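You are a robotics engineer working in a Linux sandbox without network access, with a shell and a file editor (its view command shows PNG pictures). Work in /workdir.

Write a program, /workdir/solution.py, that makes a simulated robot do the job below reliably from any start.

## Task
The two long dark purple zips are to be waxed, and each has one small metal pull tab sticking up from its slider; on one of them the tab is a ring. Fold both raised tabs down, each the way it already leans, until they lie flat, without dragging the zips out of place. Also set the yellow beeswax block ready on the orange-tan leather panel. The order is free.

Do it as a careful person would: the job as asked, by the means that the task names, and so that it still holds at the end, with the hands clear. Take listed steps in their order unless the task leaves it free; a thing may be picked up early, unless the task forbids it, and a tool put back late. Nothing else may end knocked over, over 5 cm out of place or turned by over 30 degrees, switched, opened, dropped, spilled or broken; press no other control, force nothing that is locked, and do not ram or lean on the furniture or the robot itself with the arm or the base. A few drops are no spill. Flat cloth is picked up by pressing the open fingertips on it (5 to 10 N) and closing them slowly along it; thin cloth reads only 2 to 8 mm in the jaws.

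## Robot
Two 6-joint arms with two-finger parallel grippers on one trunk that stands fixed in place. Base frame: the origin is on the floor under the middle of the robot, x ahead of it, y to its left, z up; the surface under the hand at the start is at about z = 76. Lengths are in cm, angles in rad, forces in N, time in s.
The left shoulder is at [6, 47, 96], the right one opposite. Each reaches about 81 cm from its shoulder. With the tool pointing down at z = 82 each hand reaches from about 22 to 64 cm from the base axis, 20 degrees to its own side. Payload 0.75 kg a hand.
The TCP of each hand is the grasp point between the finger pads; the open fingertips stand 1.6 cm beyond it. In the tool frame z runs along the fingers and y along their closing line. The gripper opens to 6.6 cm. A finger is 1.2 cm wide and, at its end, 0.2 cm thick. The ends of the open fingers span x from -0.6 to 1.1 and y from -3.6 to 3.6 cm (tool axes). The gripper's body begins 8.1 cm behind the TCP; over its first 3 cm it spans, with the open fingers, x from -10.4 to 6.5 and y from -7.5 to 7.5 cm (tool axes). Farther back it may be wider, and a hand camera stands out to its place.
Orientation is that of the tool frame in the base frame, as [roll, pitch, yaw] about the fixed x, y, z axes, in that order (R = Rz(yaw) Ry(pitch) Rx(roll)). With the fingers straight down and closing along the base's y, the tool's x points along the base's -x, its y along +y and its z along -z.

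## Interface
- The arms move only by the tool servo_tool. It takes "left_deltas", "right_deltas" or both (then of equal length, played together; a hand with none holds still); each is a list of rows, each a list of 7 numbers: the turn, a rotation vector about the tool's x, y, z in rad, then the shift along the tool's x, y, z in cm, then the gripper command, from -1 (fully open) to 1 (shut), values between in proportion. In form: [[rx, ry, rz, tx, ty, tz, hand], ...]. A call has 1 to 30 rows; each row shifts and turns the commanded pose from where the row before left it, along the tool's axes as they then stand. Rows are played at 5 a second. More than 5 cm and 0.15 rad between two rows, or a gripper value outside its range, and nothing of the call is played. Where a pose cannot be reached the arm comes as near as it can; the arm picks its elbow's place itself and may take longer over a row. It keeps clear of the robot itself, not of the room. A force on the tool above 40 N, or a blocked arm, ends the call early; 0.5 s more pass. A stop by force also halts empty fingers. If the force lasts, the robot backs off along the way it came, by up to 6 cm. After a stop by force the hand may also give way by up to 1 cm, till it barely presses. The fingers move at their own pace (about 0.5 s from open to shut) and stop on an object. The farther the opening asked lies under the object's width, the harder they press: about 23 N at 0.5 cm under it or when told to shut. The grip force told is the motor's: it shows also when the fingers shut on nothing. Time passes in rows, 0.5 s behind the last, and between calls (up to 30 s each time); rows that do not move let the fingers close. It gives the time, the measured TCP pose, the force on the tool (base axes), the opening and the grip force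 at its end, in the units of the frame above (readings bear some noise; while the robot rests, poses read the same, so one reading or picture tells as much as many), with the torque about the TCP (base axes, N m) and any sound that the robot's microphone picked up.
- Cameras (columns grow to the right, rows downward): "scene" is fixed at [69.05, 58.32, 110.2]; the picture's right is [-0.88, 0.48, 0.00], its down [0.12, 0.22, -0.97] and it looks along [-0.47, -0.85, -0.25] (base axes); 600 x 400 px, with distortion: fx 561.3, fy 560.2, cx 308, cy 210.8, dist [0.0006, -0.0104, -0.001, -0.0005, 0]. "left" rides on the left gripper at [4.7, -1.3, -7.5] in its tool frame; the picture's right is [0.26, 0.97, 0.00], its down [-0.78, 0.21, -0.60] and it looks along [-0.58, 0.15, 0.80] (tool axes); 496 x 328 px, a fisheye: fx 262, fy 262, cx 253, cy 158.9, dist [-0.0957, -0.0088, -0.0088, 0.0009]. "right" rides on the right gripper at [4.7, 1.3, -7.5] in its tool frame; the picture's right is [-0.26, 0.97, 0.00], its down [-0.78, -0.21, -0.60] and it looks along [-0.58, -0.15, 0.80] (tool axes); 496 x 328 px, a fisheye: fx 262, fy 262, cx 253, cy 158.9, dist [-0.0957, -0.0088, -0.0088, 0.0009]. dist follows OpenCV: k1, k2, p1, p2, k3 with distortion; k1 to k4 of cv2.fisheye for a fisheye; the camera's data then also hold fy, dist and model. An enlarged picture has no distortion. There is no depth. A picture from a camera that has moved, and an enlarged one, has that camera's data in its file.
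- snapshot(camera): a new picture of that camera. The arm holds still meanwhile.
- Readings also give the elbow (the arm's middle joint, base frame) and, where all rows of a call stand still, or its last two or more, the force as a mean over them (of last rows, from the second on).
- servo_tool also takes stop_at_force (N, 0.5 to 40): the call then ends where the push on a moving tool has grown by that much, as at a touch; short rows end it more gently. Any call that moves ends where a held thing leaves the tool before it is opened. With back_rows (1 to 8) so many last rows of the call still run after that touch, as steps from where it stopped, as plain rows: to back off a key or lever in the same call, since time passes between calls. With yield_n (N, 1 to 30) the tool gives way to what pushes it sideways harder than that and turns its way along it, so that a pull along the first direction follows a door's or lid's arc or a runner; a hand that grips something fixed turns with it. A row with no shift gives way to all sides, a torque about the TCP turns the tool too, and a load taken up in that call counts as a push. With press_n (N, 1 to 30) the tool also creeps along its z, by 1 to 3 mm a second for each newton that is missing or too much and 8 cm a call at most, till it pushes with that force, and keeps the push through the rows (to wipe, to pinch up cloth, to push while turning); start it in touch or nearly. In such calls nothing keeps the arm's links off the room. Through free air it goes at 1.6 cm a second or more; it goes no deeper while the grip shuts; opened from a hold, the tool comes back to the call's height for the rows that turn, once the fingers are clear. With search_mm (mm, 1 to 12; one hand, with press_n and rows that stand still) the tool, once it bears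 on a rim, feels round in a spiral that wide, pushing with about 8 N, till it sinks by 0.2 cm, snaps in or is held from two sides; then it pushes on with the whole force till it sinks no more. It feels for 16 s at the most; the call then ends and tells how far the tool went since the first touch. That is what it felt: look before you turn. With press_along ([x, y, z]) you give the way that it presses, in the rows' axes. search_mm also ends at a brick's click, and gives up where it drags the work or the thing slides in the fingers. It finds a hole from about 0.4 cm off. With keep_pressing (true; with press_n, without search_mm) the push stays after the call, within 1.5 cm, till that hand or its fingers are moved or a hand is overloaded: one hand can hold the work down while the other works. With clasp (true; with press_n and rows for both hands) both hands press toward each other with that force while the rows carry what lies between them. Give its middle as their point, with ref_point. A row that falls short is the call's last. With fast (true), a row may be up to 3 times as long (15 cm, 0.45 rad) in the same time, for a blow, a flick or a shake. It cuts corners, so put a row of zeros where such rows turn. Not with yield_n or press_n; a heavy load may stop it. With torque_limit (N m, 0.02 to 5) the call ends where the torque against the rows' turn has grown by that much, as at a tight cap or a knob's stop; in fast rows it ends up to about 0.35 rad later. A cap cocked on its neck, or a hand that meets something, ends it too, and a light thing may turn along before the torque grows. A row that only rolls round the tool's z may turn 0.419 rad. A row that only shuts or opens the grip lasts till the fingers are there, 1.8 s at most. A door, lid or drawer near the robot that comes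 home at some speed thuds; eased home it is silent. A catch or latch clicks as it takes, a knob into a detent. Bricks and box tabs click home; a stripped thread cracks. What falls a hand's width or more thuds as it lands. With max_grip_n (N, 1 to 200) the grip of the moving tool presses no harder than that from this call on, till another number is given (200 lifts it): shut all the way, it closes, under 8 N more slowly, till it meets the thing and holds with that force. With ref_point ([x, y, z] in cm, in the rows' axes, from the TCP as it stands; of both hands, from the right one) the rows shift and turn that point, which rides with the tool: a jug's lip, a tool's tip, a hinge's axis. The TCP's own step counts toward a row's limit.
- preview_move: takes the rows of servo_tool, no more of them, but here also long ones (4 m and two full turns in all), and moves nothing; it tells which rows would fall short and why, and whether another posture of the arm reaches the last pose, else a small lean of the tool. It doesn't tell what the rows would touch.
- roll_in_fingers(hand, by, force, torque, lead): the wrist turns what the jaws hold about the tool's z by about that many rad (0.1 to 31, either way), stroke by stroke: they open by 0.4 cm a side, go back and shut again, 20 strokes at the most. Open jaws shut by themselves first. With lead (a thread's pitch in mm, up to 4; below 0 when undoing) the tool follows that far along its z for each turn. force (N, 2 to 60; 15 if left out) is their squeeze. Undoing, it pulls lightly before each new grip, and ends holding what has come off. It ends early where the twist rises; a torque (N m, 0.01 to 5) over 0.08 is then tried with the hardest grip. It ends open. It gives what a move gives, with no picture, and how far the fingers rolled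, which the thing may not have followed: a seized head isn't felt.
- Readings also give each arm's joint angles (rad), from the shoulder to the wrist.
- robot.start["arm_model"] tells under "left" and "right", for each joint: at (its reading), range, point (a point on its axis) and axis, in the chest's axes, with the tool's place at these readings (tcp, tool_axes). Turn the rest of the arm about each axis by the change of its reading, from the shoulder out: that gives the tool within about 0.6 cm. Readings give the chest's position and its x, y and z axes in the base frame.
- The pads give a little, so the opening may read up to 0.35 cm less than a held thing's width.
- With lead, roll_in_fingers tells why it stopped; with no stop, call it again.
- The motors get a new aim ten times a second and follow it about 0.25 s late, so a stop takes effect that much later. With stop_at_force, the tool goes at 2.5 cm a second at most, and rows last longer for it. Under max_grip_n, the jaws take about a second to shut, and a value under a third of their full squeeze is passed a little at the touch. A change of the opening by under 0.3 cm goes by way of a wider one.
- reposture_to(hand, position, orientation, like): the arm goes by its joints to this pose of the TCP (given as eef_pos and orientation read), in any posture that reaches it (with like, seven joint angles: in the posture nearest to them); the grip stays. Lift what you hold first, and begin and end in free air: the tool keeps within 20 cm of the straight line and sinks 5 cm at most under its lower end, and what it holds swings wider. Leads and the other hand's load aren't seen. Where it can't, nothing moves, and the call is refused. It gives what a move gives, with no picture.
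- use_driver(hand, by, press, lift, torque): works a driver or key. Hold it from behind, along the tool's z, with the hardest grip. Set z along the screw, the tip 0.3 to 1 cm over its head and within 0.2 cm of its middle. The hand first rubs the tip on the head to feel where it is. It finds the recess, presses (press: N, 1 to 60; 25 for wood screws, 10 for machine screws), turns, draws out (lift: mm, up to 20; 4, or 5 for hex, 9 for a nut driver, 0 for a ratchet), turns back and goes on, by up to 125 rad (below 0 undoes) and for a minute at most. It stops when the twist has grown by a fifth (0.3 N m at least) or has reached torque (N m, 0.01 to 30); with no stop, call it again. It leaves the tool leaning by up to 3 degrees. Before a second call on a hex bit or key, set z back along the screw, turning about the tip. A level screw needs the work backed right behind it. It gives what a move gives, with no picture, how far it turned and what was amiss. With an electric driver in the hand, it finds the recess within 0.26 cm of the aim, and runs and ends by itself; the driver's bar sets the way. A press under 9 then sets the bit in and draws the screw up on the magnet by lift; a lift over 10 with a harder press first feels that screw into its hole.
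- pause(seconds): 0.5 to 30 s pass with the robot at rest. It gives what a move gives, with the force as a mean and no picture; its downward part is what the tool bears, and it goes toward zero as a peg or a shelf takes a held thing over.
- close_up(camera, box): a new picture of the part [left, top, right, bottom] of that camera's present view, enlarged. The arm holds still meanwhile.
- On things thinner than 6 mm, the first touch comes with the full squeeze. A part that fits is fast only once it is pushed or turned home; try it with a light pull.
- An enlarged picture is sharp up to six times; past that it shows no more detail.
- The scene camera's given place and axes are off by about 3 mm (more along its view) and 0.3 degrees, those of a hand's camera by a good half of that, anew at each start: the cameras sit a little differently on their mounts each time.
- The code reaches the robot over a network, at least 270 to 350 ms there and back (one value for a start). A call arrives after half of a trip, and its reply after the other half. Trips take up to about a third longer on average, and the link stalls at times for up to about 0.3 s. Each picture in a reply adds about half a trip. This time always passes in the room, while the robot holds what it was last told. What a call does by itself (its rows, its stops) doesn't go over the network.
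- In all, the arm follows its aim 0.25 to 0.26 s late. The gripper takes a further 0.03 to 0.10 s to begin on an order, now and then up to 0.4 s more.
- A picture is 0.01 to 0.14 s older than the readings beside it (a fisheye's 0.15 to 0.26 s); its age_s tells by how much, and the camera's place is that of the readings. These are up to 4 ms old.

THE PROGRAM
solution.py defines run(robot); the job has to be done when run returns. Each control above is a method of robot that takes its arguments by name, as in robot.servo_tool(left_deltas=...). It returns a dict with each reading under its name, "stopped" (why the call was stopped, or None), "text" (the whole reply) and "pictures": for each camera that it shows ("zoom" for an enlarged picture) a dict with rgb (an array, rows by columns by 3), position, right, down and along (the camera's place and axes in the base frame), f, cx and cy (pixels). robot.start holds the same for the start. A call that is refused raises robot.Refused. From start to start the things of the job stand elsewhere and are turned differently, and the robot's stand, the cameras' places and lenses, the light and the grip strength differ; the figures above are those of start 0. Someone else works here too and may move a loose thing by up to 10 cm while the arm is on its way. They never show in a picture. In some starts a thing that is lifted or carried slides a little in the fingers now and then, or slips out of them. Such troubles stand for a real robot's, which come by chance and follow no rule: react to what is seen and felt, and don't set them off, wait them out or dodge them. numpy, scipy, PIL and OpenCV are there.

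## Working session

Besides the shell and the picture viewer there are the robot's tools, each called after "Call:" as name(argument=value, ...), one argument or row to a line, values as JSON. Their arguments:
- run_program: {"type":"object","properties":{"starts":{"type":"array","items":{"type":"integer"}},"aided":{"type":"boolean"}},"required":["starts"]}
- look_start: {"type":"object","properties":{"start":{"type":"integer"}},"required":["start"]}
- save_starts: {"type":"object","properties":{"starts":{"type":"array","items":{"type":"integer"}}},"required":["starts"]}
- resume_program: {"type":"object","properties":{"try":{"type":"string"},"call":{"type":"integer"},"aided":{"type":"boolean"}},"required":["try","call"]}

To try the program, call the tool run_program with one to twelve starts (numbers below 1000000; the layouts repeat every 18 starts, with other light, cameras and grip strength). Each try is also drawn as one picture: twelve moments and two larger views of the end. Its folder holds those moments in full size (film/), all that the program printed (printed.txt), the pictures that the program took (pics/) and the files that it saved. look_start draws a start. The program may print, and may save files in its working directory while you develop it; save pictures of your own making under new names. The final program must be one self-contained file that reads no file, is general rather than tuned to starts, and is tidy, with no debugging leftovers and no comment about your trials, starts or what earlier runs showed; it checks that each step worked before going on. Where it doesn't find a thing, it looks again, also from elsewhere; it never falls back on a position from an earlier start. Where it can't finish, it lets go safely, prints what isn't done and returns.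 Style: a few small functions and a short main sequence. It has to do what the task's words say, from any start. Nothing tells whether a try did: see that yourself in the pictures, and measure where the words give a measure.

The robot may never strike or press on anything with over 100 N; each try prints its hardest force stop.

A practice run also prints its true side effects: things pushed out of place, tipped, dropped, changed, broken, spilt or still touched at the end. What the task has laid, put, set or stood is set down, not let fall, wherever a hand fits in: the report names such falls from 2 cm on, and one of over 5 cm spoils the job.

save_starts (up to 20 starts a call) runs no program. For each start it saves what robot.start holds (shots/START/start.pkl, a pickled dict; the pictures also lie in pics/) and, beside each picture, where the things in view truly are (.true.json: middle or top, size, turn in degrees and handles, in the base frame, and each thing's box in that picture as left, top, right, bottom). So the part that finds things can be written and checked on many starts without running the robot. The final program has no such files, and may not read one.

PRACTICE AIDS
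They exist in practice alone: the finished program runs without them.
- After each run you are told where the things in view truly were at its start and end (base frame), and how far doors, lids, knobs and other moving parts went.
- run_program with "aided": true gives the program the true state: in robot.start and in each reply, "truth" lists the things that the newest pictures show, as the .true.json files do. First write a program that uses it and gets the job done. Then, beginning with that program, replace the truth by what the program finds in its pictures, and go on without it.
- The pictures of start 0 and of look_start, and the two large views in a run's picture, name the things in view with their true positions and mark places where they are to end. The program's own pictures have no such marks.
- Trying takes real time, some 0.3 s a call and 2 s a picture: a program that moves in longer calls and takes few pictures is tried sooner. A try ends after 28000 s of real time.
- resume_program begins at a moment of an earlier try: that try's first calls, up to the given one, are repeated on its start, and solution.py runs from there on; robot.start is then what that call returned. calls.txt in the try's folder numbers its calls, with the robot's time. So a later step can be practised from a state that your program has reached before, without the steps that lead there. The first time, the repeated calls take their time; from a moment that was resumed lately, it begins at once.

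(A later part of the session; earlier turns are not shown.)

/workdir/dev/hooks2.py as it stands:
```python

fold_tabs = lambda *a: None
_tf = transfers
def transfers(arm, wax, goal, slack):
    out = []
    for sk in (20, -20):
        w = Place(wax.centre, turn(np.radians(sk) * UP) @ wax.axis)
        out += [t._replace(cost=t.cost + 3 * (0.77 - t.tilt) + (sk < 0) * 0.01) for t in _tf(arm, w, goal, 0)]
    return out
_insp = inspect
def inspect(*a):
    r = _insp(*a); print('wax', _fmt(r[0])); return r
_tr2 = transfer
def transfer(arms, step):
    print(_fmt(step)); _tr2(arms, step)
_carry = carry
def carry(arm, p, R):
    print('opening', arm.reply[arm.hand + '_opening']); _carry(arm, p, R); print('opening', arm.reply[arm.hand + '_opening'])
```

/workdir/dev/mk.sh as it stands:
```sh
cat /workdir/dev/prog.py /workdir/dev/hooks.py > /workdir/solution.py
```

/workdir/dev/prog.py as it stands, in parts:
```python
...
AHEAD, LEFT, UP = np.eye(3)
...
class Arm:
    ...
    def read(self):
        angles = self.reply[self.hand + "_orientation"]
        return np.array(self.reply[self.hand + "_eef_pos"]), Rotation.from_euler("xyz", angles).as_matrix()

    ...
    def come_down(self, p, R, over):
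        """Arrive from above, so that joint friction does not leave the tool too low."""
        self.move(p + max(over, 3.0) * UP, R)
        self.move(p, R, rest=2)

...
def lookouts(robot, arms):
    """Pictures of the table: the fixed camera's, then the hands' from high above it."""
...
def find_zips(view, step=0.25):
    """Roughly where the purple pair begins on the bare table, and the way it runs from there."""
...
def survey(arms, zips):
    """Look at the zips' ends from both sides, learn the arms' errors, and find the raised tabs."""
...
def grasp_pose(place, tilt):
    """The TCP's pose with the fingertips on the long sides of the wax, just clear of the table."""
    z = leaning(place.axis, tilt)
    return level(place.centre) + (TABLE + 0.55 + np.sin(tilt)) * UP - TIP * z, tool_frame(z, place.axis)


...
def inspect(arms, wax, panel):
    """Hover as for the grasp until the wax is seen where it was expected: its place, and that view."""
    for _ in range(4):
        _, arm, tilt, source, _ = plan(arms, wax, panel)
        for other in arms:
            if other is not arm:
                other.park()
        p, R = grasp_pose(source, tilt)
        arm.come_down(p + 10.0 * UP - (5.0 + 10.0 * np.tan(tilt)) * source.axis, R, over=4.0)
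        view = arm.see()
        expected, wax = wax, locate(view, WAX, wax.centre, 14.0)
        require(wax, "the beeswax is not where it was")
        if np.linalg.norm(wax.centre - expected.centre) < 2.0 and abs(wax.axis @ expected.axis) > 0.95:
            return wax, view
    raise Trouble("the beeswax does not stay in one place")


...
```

View /workdir/dev/v.png

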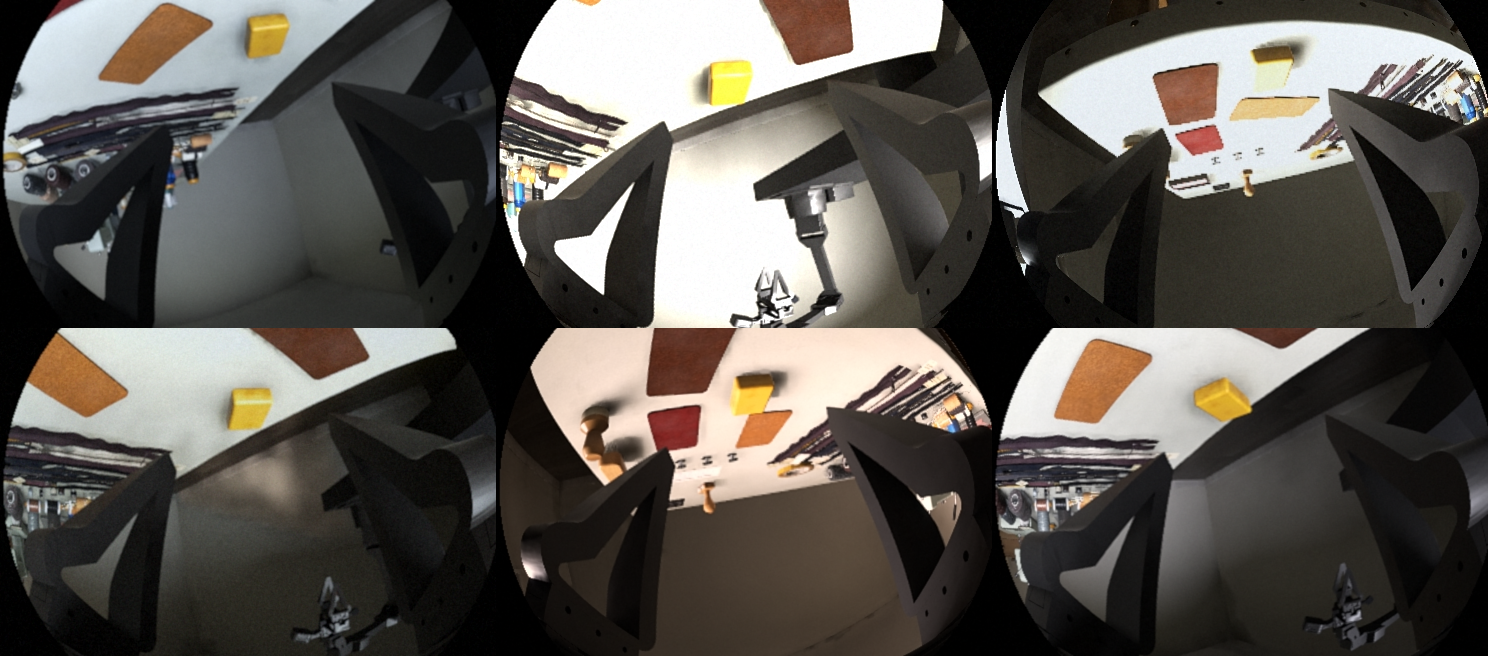

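```bash
cd /workdir; awk '/>> transfer/{p=1} p{print} /the force/{if(p&&++n>=1)exit}' runs/016_start4/trace.txt | cut -c1-190 | head -60; echo; awk '/>> transfer/{n++} n==2{print}' runs/016_start2/trace.txt | cut -c1-190 | head -70
```

```text
>> transfer
75 r [44.17  1.87 87.72] [ 0.03  0.29 -0.47] [-15.6, -12.4, 2.3] 6.6  
77 r [44.61  2.17 83.11] [-0.4  -0.01 -0.85] [3.0, 1.8, 5.4] 6.6  
>> glide
78 r [44.37  2.21 82.63] [-0.43 -0.06 -0.87] [4.0, 1.5, 5.3] 6.6  
79 r [44.21  2.25 82.15] [-0.38 -0.14 -0.89] [4.4, 1.7, 4.9] 6.6  
80 r [44.09  2.17 81.62] [-0.26 -0.12 -0.86] [4.0, 1.6, 4.2] 6.6  
81 r [43.97  2.07 80.85] [-0.06 -0.04 -0.6 ] [-5.8, -5.6, 5.1] 6.6  
82 r [43.94  2.08 80.11] [ 0.13  0.01 -0.36] [-14.0, -12.1, 4.9] 6.6  
83 r [44.1   2.19 79.81] [ 0.16 -0.05 -0.36] [-15.3, -12.2, 4.9] 6.6  
84 r [44.12  2.24 79.53] [ 0.22 -0.13 -0.38] [-14.8, -12.3, 5.0] 6.6  
85 r [44.17  2.18 79.2 ] [ 0.23 -0.13 -0.35] [-13.9, -11.9, 4.9] 6.6  
86 r [44.21  2.15 78.96] [ 0.21 -0.11 -0.41] [-13.4, -10.5, 5.4] 6.6  
87 r [44.29  2.17 78.67] [ 0.14 -0.13 -0.42] [-10.6, -10.2, 5.9] 6.6  
88 r [44.25  2.11 78.31] [ 0.13 -0.08 -0.36] [-12.6, -11.0, 6.2] 6.6  
90 r [44.37  2.19 78.3 ] [-0.01 -0.12 -0.65] [-4.5, -4.2, 4.7] 6.6  
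90 r [44.43  2.23 78.04] [-0.18 -0.19 -0.68] [2.0, 0.1, 4.7] 6.6  
92 r [44.4   2.2  77.91] [-0.3  -0.21 -0.85] [4.9, 2.4, 4.4] 6.6  
93 r [44.35  2.19 77.66] [-0.38 -0.23 -0.9 ] [4.5, 1.2, 4.4] 6.6  
94 r [44.36  2.17 77.57] [-0.48 -0.23 -1.11] [6.1, 1.8, 6.9] 6.6  
95 r [44.38  2.15 77.56] [-0.6  -0.22 -1.39] [6.4, 1.2, 10.3] 6.6  
96 r [44.4   2.14 77.56] [-0.74 -0.2  -1.68] [8.3, -0.5, 11.8] 6.6  
97 r [44.43  2.13 77.57] [-0.9  -0.17 -1.99] [8.6, -1.4, 15.5] 6.6  
98 r [44.44  2.13 77.56] [-1.06 -0.15 -2.28] [6.5, -5.8, 18.0] 6.6  
<< glide None
99 r [44.13  2.41 77.74] [0. 0. 0.] [4.8, 4.8, -0.1] 5.52 stopped in row 1 (right hand): the force on the tool passed its limit at 40 N (the readings are from after the stop); the commanded 

>> transfer
77 r [45.14  1.86 87.58] [ 0.01  0.25 -0.33] [-15.4, -14.4, 1.2] 6.6  
78 r [45.51  2.27 83.18] [-0.36 -0.15 -0.92] [3.9, 3.4, 5.3] 6.6  
>> glide
79 r [45.31  2.2  82.76] [-0.42 -0.19 -1.  ] [4.3, 3.2, 5.0] 6.6  
80 r [45.16  2.17 82.26] [-0.39 -0.23 -1.  ] [4.3, 3.8, 5.6] 6.6  
82 r [45.13  2.14 81.69] [-0.37 -0.24 -0.93] [4.9, 3.7, 5.1] 6.6  
83 r [45.07  2.14 81.19] [-0.3  -0.27 -0.93] [3.4, 3.2, 5.1] 6.6  
84 r [45.05  2.11 80.62] [-0.24 -0.26 -0.86] [2.9, 2.2, 4.9] 6.6  
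85 r [44.98  2.06 79.97] [-0.1  -0.21 -0.71] [-2.3, -2.9, 5.9] 6.6  
86 r [44.87  1.97 79.33] [ 0.12 -0.09 -0.38] [-11.4, -10.3, 6.2] 6.6  [('beesw', 108.0, [43.3, 0.7, 77.0])]
87 r [44.95  2.04 79.07] [ 0.23 -0.07 -0.42] [-13.8, -12.8, 6.8] 6.6  [('beesw', 107.0, [43.3, 0.7, 77.0])]
88 r [45.23  2.24 79.11] [ 0.1  -0.21 -0.75] [-14.2, -12.3, 8.8] 6.6  [('beesw', 107.0, [43.6, 0.9, 77.0])]
89 r [45.28  2.3  79.06] [-0.02 -0.36 -1.  ] [-5.7, -4.4, 8.0] 6.6  [('beesw', 107.0, [43.6, 1.0, 77.0])]
90 r [45.38  2.36 79.08] [-0.21 -0.54 -1.31] [0.9, 0.1, 8.4] 6.6  [('beesw', 107.0, [43.7, 1.1, 77.0])]
91 r [45.42  2.36 79.02] [-0.4  -0.71 -1.54] [7.6, 5.5, 8.1] 6.6  [('beesw', 107.0, [43.8, 1.1, 77.0])]
92 r [45.11  1.9  78.06] [-0.29 -0.43 -0.9 ] [4.8, 3.4, 3.2] 6.6  [('beesw', 106.0, [43.8, 1.1, 77.0])]
93 r [45.06  1.8  77.59] [-0.22 -0.19 -0.73] [-1.7, -2.5, 5.5] 6.6  [('beesw', 106.0, [43.8, 1.1, 77.0])]
94 r [44.96  1.74 77.05] [-0.07  0.08 -0.5 ] [-12.1, -13.6, 7.5] 6.6  [('beesw', 106.0, [43.8, 1.1, 77.0])]
<< glide None
96 r [45.03  1.84 77.07] [-0.13 -0.02 -0.51] [-9.1, -8.0, 6.8] 4.05  [('beesw', 93.0, [44.3, 1.2, 77.0])]
97 r [45.02  1.84 77.06] [0.05 0.14 0.28] [-6.0, -5.1, 1.0] 4.05  [('beesw', 93.0, [44.3, 1.2, 77.0])]
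98 r [45.05  1.91 77.14] [0.18 0.22 1.  ] [2.6, 3.0, -2.9] 4.05  [('beesw', 93.0, [44.3, 1.3, 77.1])]
99 r [45.06  1.93 77.19] [0.33 0.35 1.75] [5.5, 4.1, -5.5] 4.05  [('beesw', 93.0, [44.3, 1.3, 77.1])]
100 r [45.04  1.91 77.25] [0.49 0.5  2.48] [1.7, 1.6, -8.7] 4.05  [('beesw', 93.0, [44.3, 1.3, 77.1])]
101 r [45.27  2.1  78.21] [0.41 0.45 2.32] [4.8, 4.5, -8.5] 4.05  [('beesw', 93.0, [44.5, 1.5, 78.1])]
102 r [45.4   2.24 78.85] [0.42 0.44 2.49] [2.5, 2.6, -7.7] 4.05  [('beesw', 93.0, [44.6, 1.6, 78.7])]
103 r [45.6   2.45 79.93] [0.36 0.36 2.22] [10.4, 8.8, -9.5] 4.05  [('beesw', 93.0, [44.9, 1.8, 79.8])]
>> carry
104 r [46.35  1.41 80.3 ] [ 0.29 -0.06  1.91] [16.4, 14.1, -9.0] 4.05  [('beesw', 88.0, [45.6, 0.8, 80.1])]
106 r [47.37  0.28 80.01] [ 0.33 -0.02  2.02] [15.4, 12.6, -11.1] 4.05  [('beesw', 83.0, [46.5, -0.2, 79.9])]
107 r [48.42 -0.79 80.26] [ 0.33 -0.05  1.91] [15.0, 11.7, -10.8] 4.05  [('beesw', 77.0, [47.5, -1.2, 80.1])]
108 r [49.43 -1.92 80.25] [ 0.38 -0.02  1.91] [14.3, 11.3, -12.5] 4.05  [('beesw', 72.0, [48.5, -2.2, 80.1])]
109 r [50.54 -3.   80.32] [ 0.33 -0.06  1.91] [14.8, 10.7, -11.5] 4.05  [('beesw', 65.0, [49.6, -3.3, 80.1])]
110 r [51.54 -4.1  80.49] [ 0.37 -0.08  1.82] [15.5, 11.3, -9.9] 4.14  [('beesw', 36.0, [51.2, -4.5, 77.5])]
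111 r [51.87 -4.54 80.49] [0. 0. 0.] [-1.1, -1.5, -0.6] 0.0 stopped in row 1 (right hand): the held thing left the tool; the commanded pose is now the measured one 
113 r [51.47 -4.72 88.69] [0.36 0.16 2.11] [-1.9, -1.8, -8.9] 0.0  
116 r [ 28.15 -33.71 102.25] [-0.15 -0.12  0.15] [10.5, 7.1, 4.0] 6.6  
>> locate
<< locate (53.40,-8.80,30)
>> locate
<< locate (49.60,-5.20,33)
>> plan
<< plan T(right tilt 44 (49.60,-5.20,53) -> (53.40,-8.80,30))
124 r [ 40.4  -16.84  91.87] [ 0.38 -0.04 -0.6 ] [-8.2, -5.2, 2.8] 6.6  
126 r [ 40.98 -16.49  88.3 ] [-0.19 -0.38 -1.02] [1.9, 0.9, 4.7] 6.6  
>> locate
<< locate (53.41,-5.67,36)
>> plan
<< plan T(right tilt 44 (53.41,-5.67,56) -> (53.40,-8.80,30))
131 r [ 44.79 -17.84  91.61] [ 0.43  0.04 -0.35] [-12.9, -6.6, 0.5] 6.6  
132 r [ 45.4  -17.5   88.32] [-0.17 -0.29 -1.04] [3.0, 0.3, 5.9] 6.6  
>> locate
<< locate (53.64,-4.66,36)
>> locate
<< locate (56.21,-9.35,24)
>> plan
<< plan T(right tilt 44 (53.64,-4.66,56) -> (56.21,-9.35,24))
```

View /workdir/runs/016_start4/film.png

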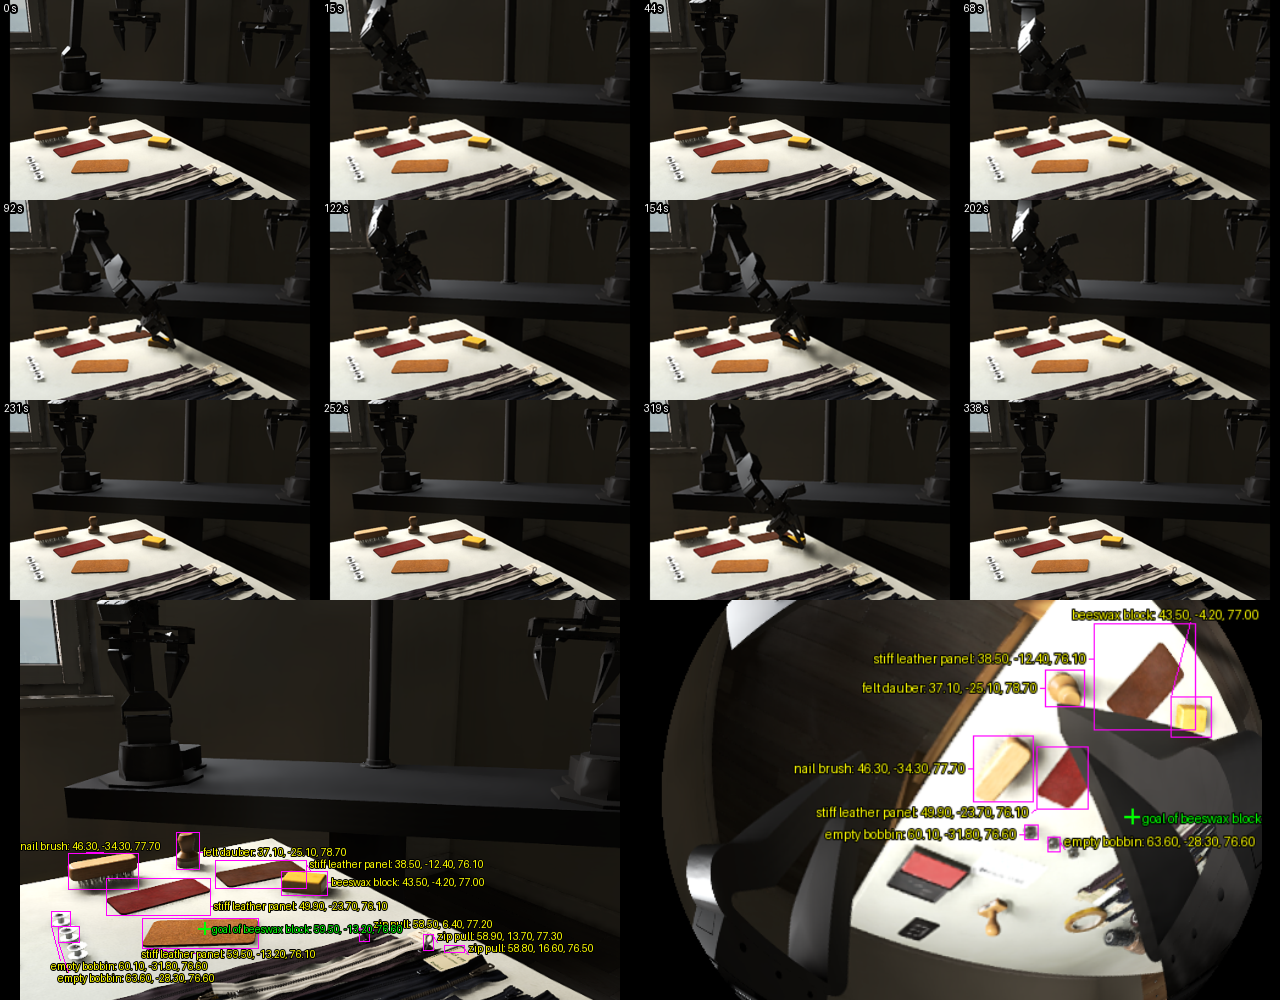

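```bash
cd /workdir; python - <<'EOF'
s=open('/workdir/dev/prog.py').read()
old='''        p, R = grasp_pose(source, tilt)
        arm.come_down(p + 10.0 * UP - (5.0 + 10.0 * np.tan(tilt)) * source.axis, R, over=4.0)
'''
new='''        p, R = grasp_pose(source, min(tilt, 0.35))
        arm.come_down(p + 10.0 * UP - (5.0 + 8.0 * np.sin(tilt)) * source.axis, R, over=4.0)
'''
assert old in s
open('/workdir/dev/prog.py','w').write(s.replace(old,new))
s=open('/workdir/dev/hooks2.py').read()
s=s.replace("fold_tabs = lambda *a: None","fold_tabs = lambda robot, arms: survey(arms, find_zips(next(lookouts(robot, arms))))").replace("(20, -20)","(10, -10)")
open('/workdir/dev/hooks2.py','w').write(s)
EOF
cat dev/prog.py dev/hooks.py dev/hooks2.py > solution.py
```

```text
(no output)
```

Call:
run_program(
  starts=[2,4,7,16,6],
  aided=true,
)

```text
start 2: the program ran to its end; ended at 188 s after 115 calls; force stops 0; side effects: none; picture: runs/017_start2/film.png
truly, at the start (base frame, cm): zip pull middle [58.5, 6.4, 77.2], turned to 60.0 degrees (shut 0.0, open 165.0); zip pull middle [58.9, 13.7, 77.3], turned to 60.0 degrees (shut 0.0, open 165.0); beeswax block middle [43.4, 0.6, 77.0], turned 106.0 degrees; stiff leather panel middle [54.4, -8.4, 76.1], turned -60.0 degrees; stiff leather panel middle [38.5, -12.4, 76.1], turned -139.0 degrees; felt dauber middle [37.1, -25.1, 78.7], turned -135.0 degrees; stiff leather panel middle [49.9, -23.7, 76.1], turned -130.0 degrees; nail brush middle [46.3, -34.3, 77.7], turned -45.0 degrees; zip tape middle [57.8, 7.1, 76.2], turned to 0.0 degrees (shut 0.0, open 100.0); zip slider middle [58.1, 6.9, 76.2], slid to 0.0 (shut 0.0, open 31.2); zip tape middle [61.9, 2.6, 76.1], turned to 0.0 degrees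 (shut 0.0, open 100.0); zip tape middle [58.4, 11.0, 76.4], turned to 0.0 degrees (shut 0.0, open 100.0); zip tape middle [65.6, -2.1, 76.2], turned to -0.0 degrees (shut 0.0, open 100.0); zip tape middle [63.2, 6.0, 76.3], turned to -0.0 degrees (shut 0.0, open 100.0); zip pull middle [58.8, 16.6, 76.5], turned to -0.0 degrees (shut 0.0, open 165.0); empty bobbin middle [60.1, -31.8, 76.6], turned -55.0 degrees
truly, at the end (base frame, cm): zip pull middle [58.5, 6.4, 77.2], turned to 60.0 degrees (shut 0.0, open 165.0); zip pull middle [58.9, 13.7, 77.3], turned to 60.0 degrees (shut 0.0, open 165.0); beeswax block middle [55.2, -8.5, 77.3], turned 30.0 degrees; stiff leather panel middle [54.4, -8.4, 76.1], turned -60.0 degrees; felt dauber middle [37.1, -25.1, 78.7], turned -135.0 degrees; nail brush middle [46.3, -34.3, 77.7], turned -45.0 degrees; stiff leather panel middle [49.9, -23.7, 76.1], turned -130.0 degrees; stiff leather panel middle [38.5, -12.4, 76.1], turned -139.0 degrees; empty bobbin middle [60.1, -31.8, 76.6], turned -55.0 degrees; zip pull middle [58.8, 16.6, 76.5], turned to -0.0 degrees (shut 0.0, open 165.0)
truly, parts that move: zip pull turns from 0 (shut) to 165 (open) degrees: 60 at the start, 60 to 60 on the way, 60 at the end; zip pull turns from 0 (shut) to 165 (open) degrees: 60 at the start, 60 to 60 on the way, 60 at the end; zip tape turns from 0 (shut) to 100 (open) degrees: 0 at the start, 0 to 0 on the way, 0 at the end; zip slider slides from 0 (shut) to 312 (open) mm: 0 at the start, 0 to 0 on the way, 0 at the end; zip tape turns from 0 (shut) to 100 (open) degrees: 0 at the start, 0 to 0 on the way, 0 at the end; zip tape turns from 0 (shut) to 100 (open) degrees: 0 at the start, 0 to 0 on the way, 0 at the end; zip tape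 turns from 0 (shut) to 100 (open) degrees: -0 at the start, -0 to -0 on the way, -0 at the end; zip tape turns from 0 (shut) to 100 (open) degrees: -0 at the start, -0 to -0 on the way, -0 at the end
raised_tabs  [(59.13,13.47,134) (57.97,6.78,-46)]
Done: folding the two tabs flat.
wax (50.48,-1.80,108)
T(right tilt 44 (50.48,-1.80,98) -> (54.52,-8.68,27))
opening 3.93
opening 3.93
wax (55.29,-8.52,27)
Done: setting the beeswax on the panel.

start 4: the program ran to its end; ended at 300 s after 184 calls; force stops 2, the hardest at 40 N; side effects: none; picture: runs/017_start4/film.png
truly, at the start (base frame, cm): zip pull middle [58.5, 6.4, 77.2], turned to 60.0 degrees (shut 0.0, open 165.0); zip pull middle [58.9, 13.7, 77.3], turned to 60.0 degrees (shut 0.0, open 165.0); beeswax block middle [43.8, -1.9, 77.0], turned -99.0 degrees; stiff leather panel middle [59.5, -13.2, 76.1], turned -166.0 degrees; stiff leather panel middle [38.5, -12.4, 76.1], turned -139.0 degrees; felt dauber middle [37.1, -25.1, 78.7], turned -135.0 degrees; zip pull middle [58.8, 16.6, 76.5], turned to -0.0 degrees (shut 0.0, open 165.0); zip slider middle [59.3, 13.2, 76.2], slid to -0.0 (shut 0.0, open 36.4); zip pull middle [62.8, 19.7, 76.7], turned to -0.0 degrees (shut 0.0, open 165.0); zip tape middle [58.4, 11.0, 76.4], turned to 0.0 degrees (shut 0.0, open 100.0); stiff leather panel middle [49.9, -23.7, 76.1], turned -130.0 degrees; zip tape middle [61.1, 14.0, 76.1], turned to -0.0 degrees (shut 0.0, open 100.0); zip tape middle [60.5, 12.4, 76.3], turned to -0.0 degrees (shut 0.0, open 100.0); zip slider middle [63.6, 18.7, 76.4], slid to 0.0 (shut 0.0, open 31.7); zip tape middle [63.9, 18.5, 76.4], turned to 0.9 degrees (shut 0.0, open 100.0); zip tape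 middle [63.1, 14.5, 76.3], turned to 0.4 degrees (shut 0.0, open 100.0)
truly, at the end (base frame, cm): zip pull middle [58.5, 6.4, 77.2], turned to 60.0 degrees (shut 0.0, open 165.0); zip pull middle [58.9, 13.7, 77.3], turned to 60.0 degrees (shut 0.0, open 165.0); beeswax block middle [59.4, -14.2, 77.3], turned -100.0 degrees; stiff leather panel middle [60.2, -13.3, 76.1], turned -166.0 degrees; felt dauber middle [37.1, -25.1, 78.7], turned -135.0 degrees; nail brush middle [46.3, -34.3, 77.7], turned -45.0 degrees; stiff leather panel middle [49.9, -23.7, 76.1], turned -130.0 degrees; stiff leather panel middle [38.5, -12.4, 76.1], turned -139.0 degrees; empty bobbin middle [60.1, -31.8, 76.6], turned -55.0 degrees; zip pull middle [58.8, 16.6, 76.5], turned to -0.0 degrees (shut 0.0, open 165.0); empty bobbin middle [63.6, -28.3, 76.6], turned -95.0 degrees
truly, parts that move: zip pull turns from 0 (shut) to 165 (open) degrees: 60 at the start, 60 to 60 on the way, 60 at the end; zip pull turns from 0 (shut) to 165 (open) degrees: 60 at the start, 60 to 60 on the way, 60 at the end; zip pull turns from 0 (shut) to 165 (open) degrees: -0 at the start, -0 to -0 on the way, -0 at the end; zip slider slides from 0 (shut) to 364 (open) mm: -0 at the start, -0 to -0 on the way, -0 at the end; zip pull turns from 0 (shut) to 165 (open) degrees: -0 at the start, -0 to -0 on the way, -0 at the end; zip tape turns from 0 (shut) to 100 (open) degrees: 0 at the start, 0 to 0 on the way, 0 at the end; zip tape turns from 0 (shut) to 100 (open) degrees: -0 at the start, -0 to -0 on the way, -0 at the end; zip tape turns from 0 (shut) to 100 (open) degrees: -0 at the start, -0 to -0 on the way, -0 at the end
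raised_tabs  [(59.26,13.03,133) (58.37,6.44,-47)]
Done: folding the two tabs flat.
wax (43.98,-0.96,81)
T(right tilt 44 (43.98,-0.96,91) -> (59.89,-12.73,85))
Looking again: the right arm was stopped: stopped in row 1 (right hand): the force on the tool passed its limit at 40 N (the readings are from after the stop); the commanded pose is now the measured one.
wax (42.94,-0.84,90)
T(right tilt 44 (42.94,-0.84,100) -> (59.89,-12.48,85))
Looking again: the right arm was stopped: stopped in row 1 (right hand): the force on the tool passed its limit at 40 N (the readings are from after the stop); the commanded pose is now the measured one.
wax (42.27,-0.89,96)
T(right tilt 44 (42.27,-0.89,106) -> (59.95,-12.42,85))
opening 3.96
opening 3.96
wax (60.03,-12.58,81)
Done: setting the beeswax on the panel.

start 7: the program ran to its end; ended at 191 s after 110 calls; force stops 0; side effects: none; picture: runs/017_start7/film.png
truly, at the start (base frame, cm): zip pull middle [58.5, 6.4, 77.2], turned to 60.0 degrees (shut 0.0, open 165.0); zip pull middle [58.9, 13.7, 77.3], turned to 60.0 degrees (shut 0.0, open 165.0); beeswax block middle [45.8, -4.3, 77.0], turned 62.0 degrees; stiff leather panel middle [55.9, -11.0, 76.1], turned -79.0 degrees; felt dauber middle [37.1, -25.1, 78.7], turned -135.0 degrees; stiff leather panel middle [38.5, -12.4, 76.1], turned -139.0 degrees; zip tape middle [58.4, 11.0, 76.4], turned to 0.0 degrees (shut 0.0, open 100.0); zip tape middle [57.8, 7.1, 76.2], turned to 0.0 degrees (shut 0.0, open 100.0); zip slider middle [58.1, 6.9, 76.2], slid to 0.0 (shut 0.0, open 31.2); zip tape middle [60.5, 12.4, 76.3], turned to -0.0 degrees (shut 0.0, open 100.0); zip tape middle [61.1, 14.0, 76.1], turned to -0.0 degrees (shut 0.0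, open 100.0); zip pull middle [62.8, 19.7, 76.7], turned to -0.0 degrees (shut 0.0, open 165.0); zip tape middle [63.1, 14.5, 76.3], turned to 0.4 degrees (shut 0.0, open 100.0); zip tape middle [63.9, 18.5, 76.4], turned to 0.9 degrees (shut 0.0, open 100.0); stiff leather panel middle [49.9, -23.7, 76.1], turned -130.0 degrees; zip tape middle [63.2, 6.0, 76.3], turned to -0.0 degrees (shut 0.0, open 100.0)
truly, at the end (base frame, cm): zip pull middle [58.5, 6.4, 77.2], turned to 60.0 degrees (shut 0.0, open 165.0); zip pull middle [58.9, 13.7, 77.3], turned to 60.0 degrees (shut 0.0, open 165.0); beeswax block middle [60.6, -15.8, 77.3], turned 18.0 degrees; stiff leather panel middle [60.2, -14.4, 76.1], turned -70.0 degrees; felt dauber middle [37.1, -25.1, 78.7], turned -135.0 degrees; nail brush middle [46.3, -34.3, 77.7], turned -45.0 degrees; stiff leather panel middle [38.5, -12.4, 76.1], turned -139.0 degrees; stiff leather panel middle [49.9, -23.7, 76.1], turned -130.0 degrees; empty bobbin middle [60.1, -31.8, 76.6], turned -55.0 degrees; zip pull middle [58.8, 16.6, 76.5], turned to -0.0 degrees (shut 0.0, open 165.0)
truly, parts that move: zip pull turns from 0 (shut) to 165 (open) degrees: 60 at the start, 60 to 60 on the way, 60 at the end; zip pull turns from 0 (shut) to 165 (open) degrees: 60 at the start, 60 to 60 on the way, 60 at the end; zip tape turns from 0 (shut) to 100 (open) degrees: 0 at the start, 0 to 0 on the way, 0 at the end; zip tape turns from 0 (shut) to 100 (open) degrees: 0 at the start, 0 to 0 on the way, 0 at the end; zip slider slides from 0 (shut) to 312 (open) mm: 0 at the start, 0 to 0 on the way, 0 at the end; zip tape turns from 0 (shut) to 100 (open) degrees: -0 at the start, -0 to -0 on the way, -0 at the end; zip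 tape turns from 0 (shut) to 100 (open) degrees: -0 at the start, -0 to -0 on the way, -0 at the end; zip pull turns from 0 (shut) to 165 (open) degrees: -0 at the start, -0 to -0 on the way, -0 at the end
raised_tabs  [(58.93,13.78,126) (57.92,7.15,-54)]
Done: folding the two tabs flat.
wax (45.48,-4.46,63)
T(right tilt 44 (45.48,-4.46,73) -> (59.43,-14.40,21))
opening 3.92
opening 3.92
wax (60.44,-15.26,18)
Done: setting the beeswax on the panel.

start 16: the program ran to its end; ended at 473 s after 303 calls; force stops 4, the hardest at 40 N; side effects: none; picture: runs/017_start16/film.png
truly, at the start (base frame, cm): zip pull middle [58.5, 6.4, 77.2], turned to 60.0 degrees (shut 0.0, open 165.0); zip pull middle [58.9, 13.7, 77.3], turned to 60.0 degrees (shut 0.0, open 165.0); beeswax block middle [43.2, -2.2, 77.0], turned -80.0 degrees; stiff leather panel middle [58.7, -19.5, 76.1], turned 48.0 degrees; stiff leather panel middle [38.5, -12.4, 76.1], turned -139.0 degrees; felt dauber middle [37.1, -25.1, 78.7], turned -135.0 degrees; stiff leather panel middle [49.9, -23.7, 76.1], turned -130.0 degrees; nail brush middle [46.3, -34.3, 77.7], turned -45.0 degrees; zip tape middle [58.4, 11.0, 76.4], turned to 0.0 degrees (shut 0.0, open 100.0); zip pull middle [58.8, 16.6, 76.5], turned to -0.0 degrees (shut 0.0, open 165.0); zip tape middle [57.8, 7.1, 76.2], turned to 0.0 degrees (shut 0.0, open 100.0); zip slider middle [58.1, 6.9, 76.2], slid to 0.0 (shut 0.0, open 31.2); zip slider middle [59.3, 13.2, 76.2], slid to -0.0 (shut 0.0, open 36.4); zip tape middle [60.5, 12.4, 76.3], turned to -0.0 degrees (shut 0.0, open 100.0); zip tape middle [61.1, 14.0, 76.1], turned to -0.0 degrees (shut 0.0, open 100.0); zip pull middle [62.8, 19.7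, 76.7], turned to -0.0 degrees (shut 0.0, open 165.0)
truly, at the end (base frame, cm): zip pull middle [58.5, 6.4, 77.2], turned to 60.0 degrees (shut 0.0, open 165.0); zip pull middle [58.9, 13.7, 77.3], turned to 60.0 degrees (shut 0.0, open 165.0); beeswax block middle [58.0, -17.5, 77.3], turned 134.0 degrees; stiff leather panel middle [59.7, -18.5, 76.1], turned 48.0 degrees; felt dauber middle [37.1, -25.1, 78.7], turned -135.0 degrees; nail brush middle [46.3, -34.3, 77.7], turned -45.0 degrees; stiff leather panel middle [38.5, -12.4, 76.1], turned -139.0 degrees; stiff leather panel middle [49.9, -23.7, 76.1], turned -130.0 degrees; empty bobbin middle [60.1, -31.8, 76.6], turned -55.0 degrees; empty bobbin middle [63.6, -28.3, 76.6], turned -95.0 degrees; empty bobbin middle [67.2, -24.7, 76.6], turned -135.0 degrees; job card middle [69.4, -36.6, 76.1], turned -131.0 degrees; zip pull middle [58.8, 16.6, 76.5], turned to -0.0 degrees (shut 0.0, open 165.0)
truly, parts that move: zip pull turns from 0 (shut) to 165 (open) degrees: 60 at the start, 60 to 60 on the way, 60 at the end; zip pull turns from 0 (shut) to 165 (open) degrees: 60 at the start, 60 to 60 on the way, 60 at the end; zip tape turns from 0 (shut) to 100 (open) degrees: 0 at the start, 0 to 0 on the way, 0 at the end; zip pull turns from 0 (shut) to 165 (open) degrees: -0 at the start, -0 to -0 on the way, -0 at the end; zip tape turns from 0 (shut) to 100 (open) degrees: 0 at the start, 0 to 0 on the way, 0 at the end; zip slider slides from 0 (shut) to 312 (open) mm: 0 at the start, 0 to 0 on the way, 0 at the end; zip slider slides from 0 (shut) to 364 (open) mm: -0 at the start, -0 to -0 on the way, -0 at the end; zip tape turns from 0 (shut) to 100 (open) degrees: -0 at the start, -0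 to -0 on the way, -0 at the end
raised_tabs  [(59.18,13.13,133) (57.96,6.55,-47)]
Done: folding the two tabs flat.
wax (43.64,-1.37,99)
T(right tilt 44 (43.64,-1.37,109) -> (57.60,-19.60,-42))
Looking again: the right arm was stopped: stopped in row 1 (right hand): the force on the tool passed its limit at 40 N (the readings are from after the stop); the commanded pose is now the measured one.
wax (43.29,-1.72,105)
T(right tilt 44 (43.29,-1.72,115) -> (57.60,-19.60,-42))
Looking again: the right arm was stopped: stopped in row 1 (right hand): the force on the tool passed its limit at 40 N (the readings are from after the stop); the commanded pose is now the measured one.
wax (42.86,-1.80,108)
T(right tilt 44 (42.86,-1.80,118) -> (57.60,-19.60,-42))
Looking again: the right arm was stopped: stopped in row 1 (right hand): the force on the tool passed its limit at 40 N (the readings are from after the stop); the commanded pose is now the measured one.
wax (42.54,-2.01,111)
T(right tilt 44 (42.54,-2.01,121) -> (57.60,-19.60,-42))
Looking again: the right arm was stopped: stopped in row 1 (right hand): the force on the tool passed its limit at 40 N (the readings are from after the stop); the commanded pose is now the measured one.
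wax (42.34,-2.21,117)
T(right tilt 44 (42.34,-2.21,127) -> (57.60,-19.60,-42))
opening 4.06
opening 4.04
Looking again: the right arm was stopped: it fell short.
Withdrawing: the right arm was stopped: it fell short.
Withdrawing: the right arm was stopped: it fell short.
Looking again: the right arm was stopped: it fell short.
Withdrawing: the right arm was stopped: it fell short.
Withdrawing: the right arm was stopped: it fell short.
Withdrawing: the right arm was stopped: it fell short.
wax (56.74,-17.71,132)
Done: setting the beeswax on the panel.
Withdrawing: the right arm was stopped: it fell short.
Withdrawing: the right arm was stopped: it fell short.
Withdrawing: the right arm was stopped: it fell short.

start 6: the program ran to its end; ended at 205 s after 121 calls; force stops 0; side effects: none; picture: runs/017_start6/film.png
truly, at the start (base frame, cm): zip pull middle [58.5, 6.4, 77.2], turned to 60.0 degrees (shut 0.0, open 165.0); zip pull middle [58.9, 13.7, 77.3], turned to 60.0 degrees (shut 0.0, open 165.0); beeswax block middle [41.4, -2.9, 77.0], turned 135.0 degrees; stiff leather panel middle [52.0, -9.3, 76.1], turned 119.0 degrees; stiff leather panel middle [38.5, -12.4, 76.1], turned -139.0 degrees; felt dauber middle [37.1, -25.1, 78.7], turned -135.0 degrees; stiff leather panel middle [49.9, -23.7, 76.1], turned -130.0 degrees; nail brush middle [46.3, -34.3, 77.7], turned -45.0 degrees; zip pull middle [58.8, 16.6, 76.5], turned to -0.0 degrees (shut 0.0, open 165.0); zip tape middle [58.4, 10.9, 76.4], turned to 0.0 degrees (shut 0.0, open 100.0); zip slider middle [59.4, 13.2, 76.2], slid to -0.0 (shut 0.0, open 36.4); zip tape middle [57.8, 7.0, 76.2], turned to 0.0 degrees (shut 0.0, open 100.0); zip slider middle [58.1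, 6.9, 76.2], slid to 0.0 (shut 0.0, open 31.2); zip tape middle [60.5, 12.4, 76.3], turned to -0.0 degrees (shut 0.0, open 100.0); zip tape middle [61.1, 14.0, 76.1], turned to -0.0 degrees (shut 0.0, open 100.0); zip pull middle [62.8, 19.7, 76.7], turned to -0.0 degrees (shut 0.0, open 165.0)
truly, at the end (base frame, cm): zip pull middle [58.5, 6.4, 77.2], turned to 60.0 degrees (shut 0.0, open 165.0); zip pull middle [58.9, 13.7, 77.3], turned to 60.0 degrees (shut 0.0, open 165.0); beeswax block middle [52.1, -9.8, 77.3], turned 38.0 degrees; stiff leather panel middle [52.0, -9.3, 76.1], turned 119.0 degrees; felt dauber middle [37.1, -25.1, 78.7], turned -135.0 degrees; nail brush middle [46.3, -34.3, 77.7], turned -45.0 degrees; stiff leather panel middle [38.5, -12.4, 76.1], turned -139.0 degrees; stiff leather panel middle [49.9, -23.7, 76.1], turned -130.0 degrees; empty bobbin middle [60.1, -31.8, 76.6], turned -55.0 degrees; zip pull middle [58.8, 16.6, 76.5], turned to -0.0 degrees (shut 0.0, open 165.0)
truly, parts that move: zip pull turns from 0 (shut) to 165 (open) degrees: 60 at the start, 60 to 60 on the way, 60 at the end; zip pull turns from 0 (shut) to 165 (open) degrees: 60 at the start, 60 to 60 on the way, 60 at the end; zip pull turns from 0 (shut) to 165 (open) degrees: -0 at the start, -0 to -0 on the way, -0 at the end; zip tape turns from 0 (shut) to 100 (open) degrees: 0 at the start, 0 to 0 on the way, 0 at the end; zip slider slides from 0 (shut) to 364 (open) mm: -0 at the start, -0 to -0 on the way, -0 at the end; zip tape turns from 0 (shut) to 100 (open) degrees: 0 at the start, 0 to 0 on the way, 0 at the end; zip slider slides from 0 (shut) to 312 (open) mm: 0 at the start, 0 to 0 on the way, 0 at the end; zip tape turns from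 0 (shut) to 100 (open) degrees: -0 at the start, -0 to -0 on the way, -0 at the end
raised_tabs  [(59.05,13.56,130) (57.97,7.05,-50)]
Done: folding the two tabs flat.
wax (41.57,-2.39,135)
T(right tilt 44 (41.57,-2.39,125) -> (51.39,-8.78,30))
opening 3.9
opening 3.9
Looking again: the right arm was stopped: it fell short.
Withdrawing: the right arm was stopped: it fell short.
Withdrawing: the right arm was stopped: it fell short.
wax (51.73,-9.38,39)
Done: setting the beeswax on the panel.
```

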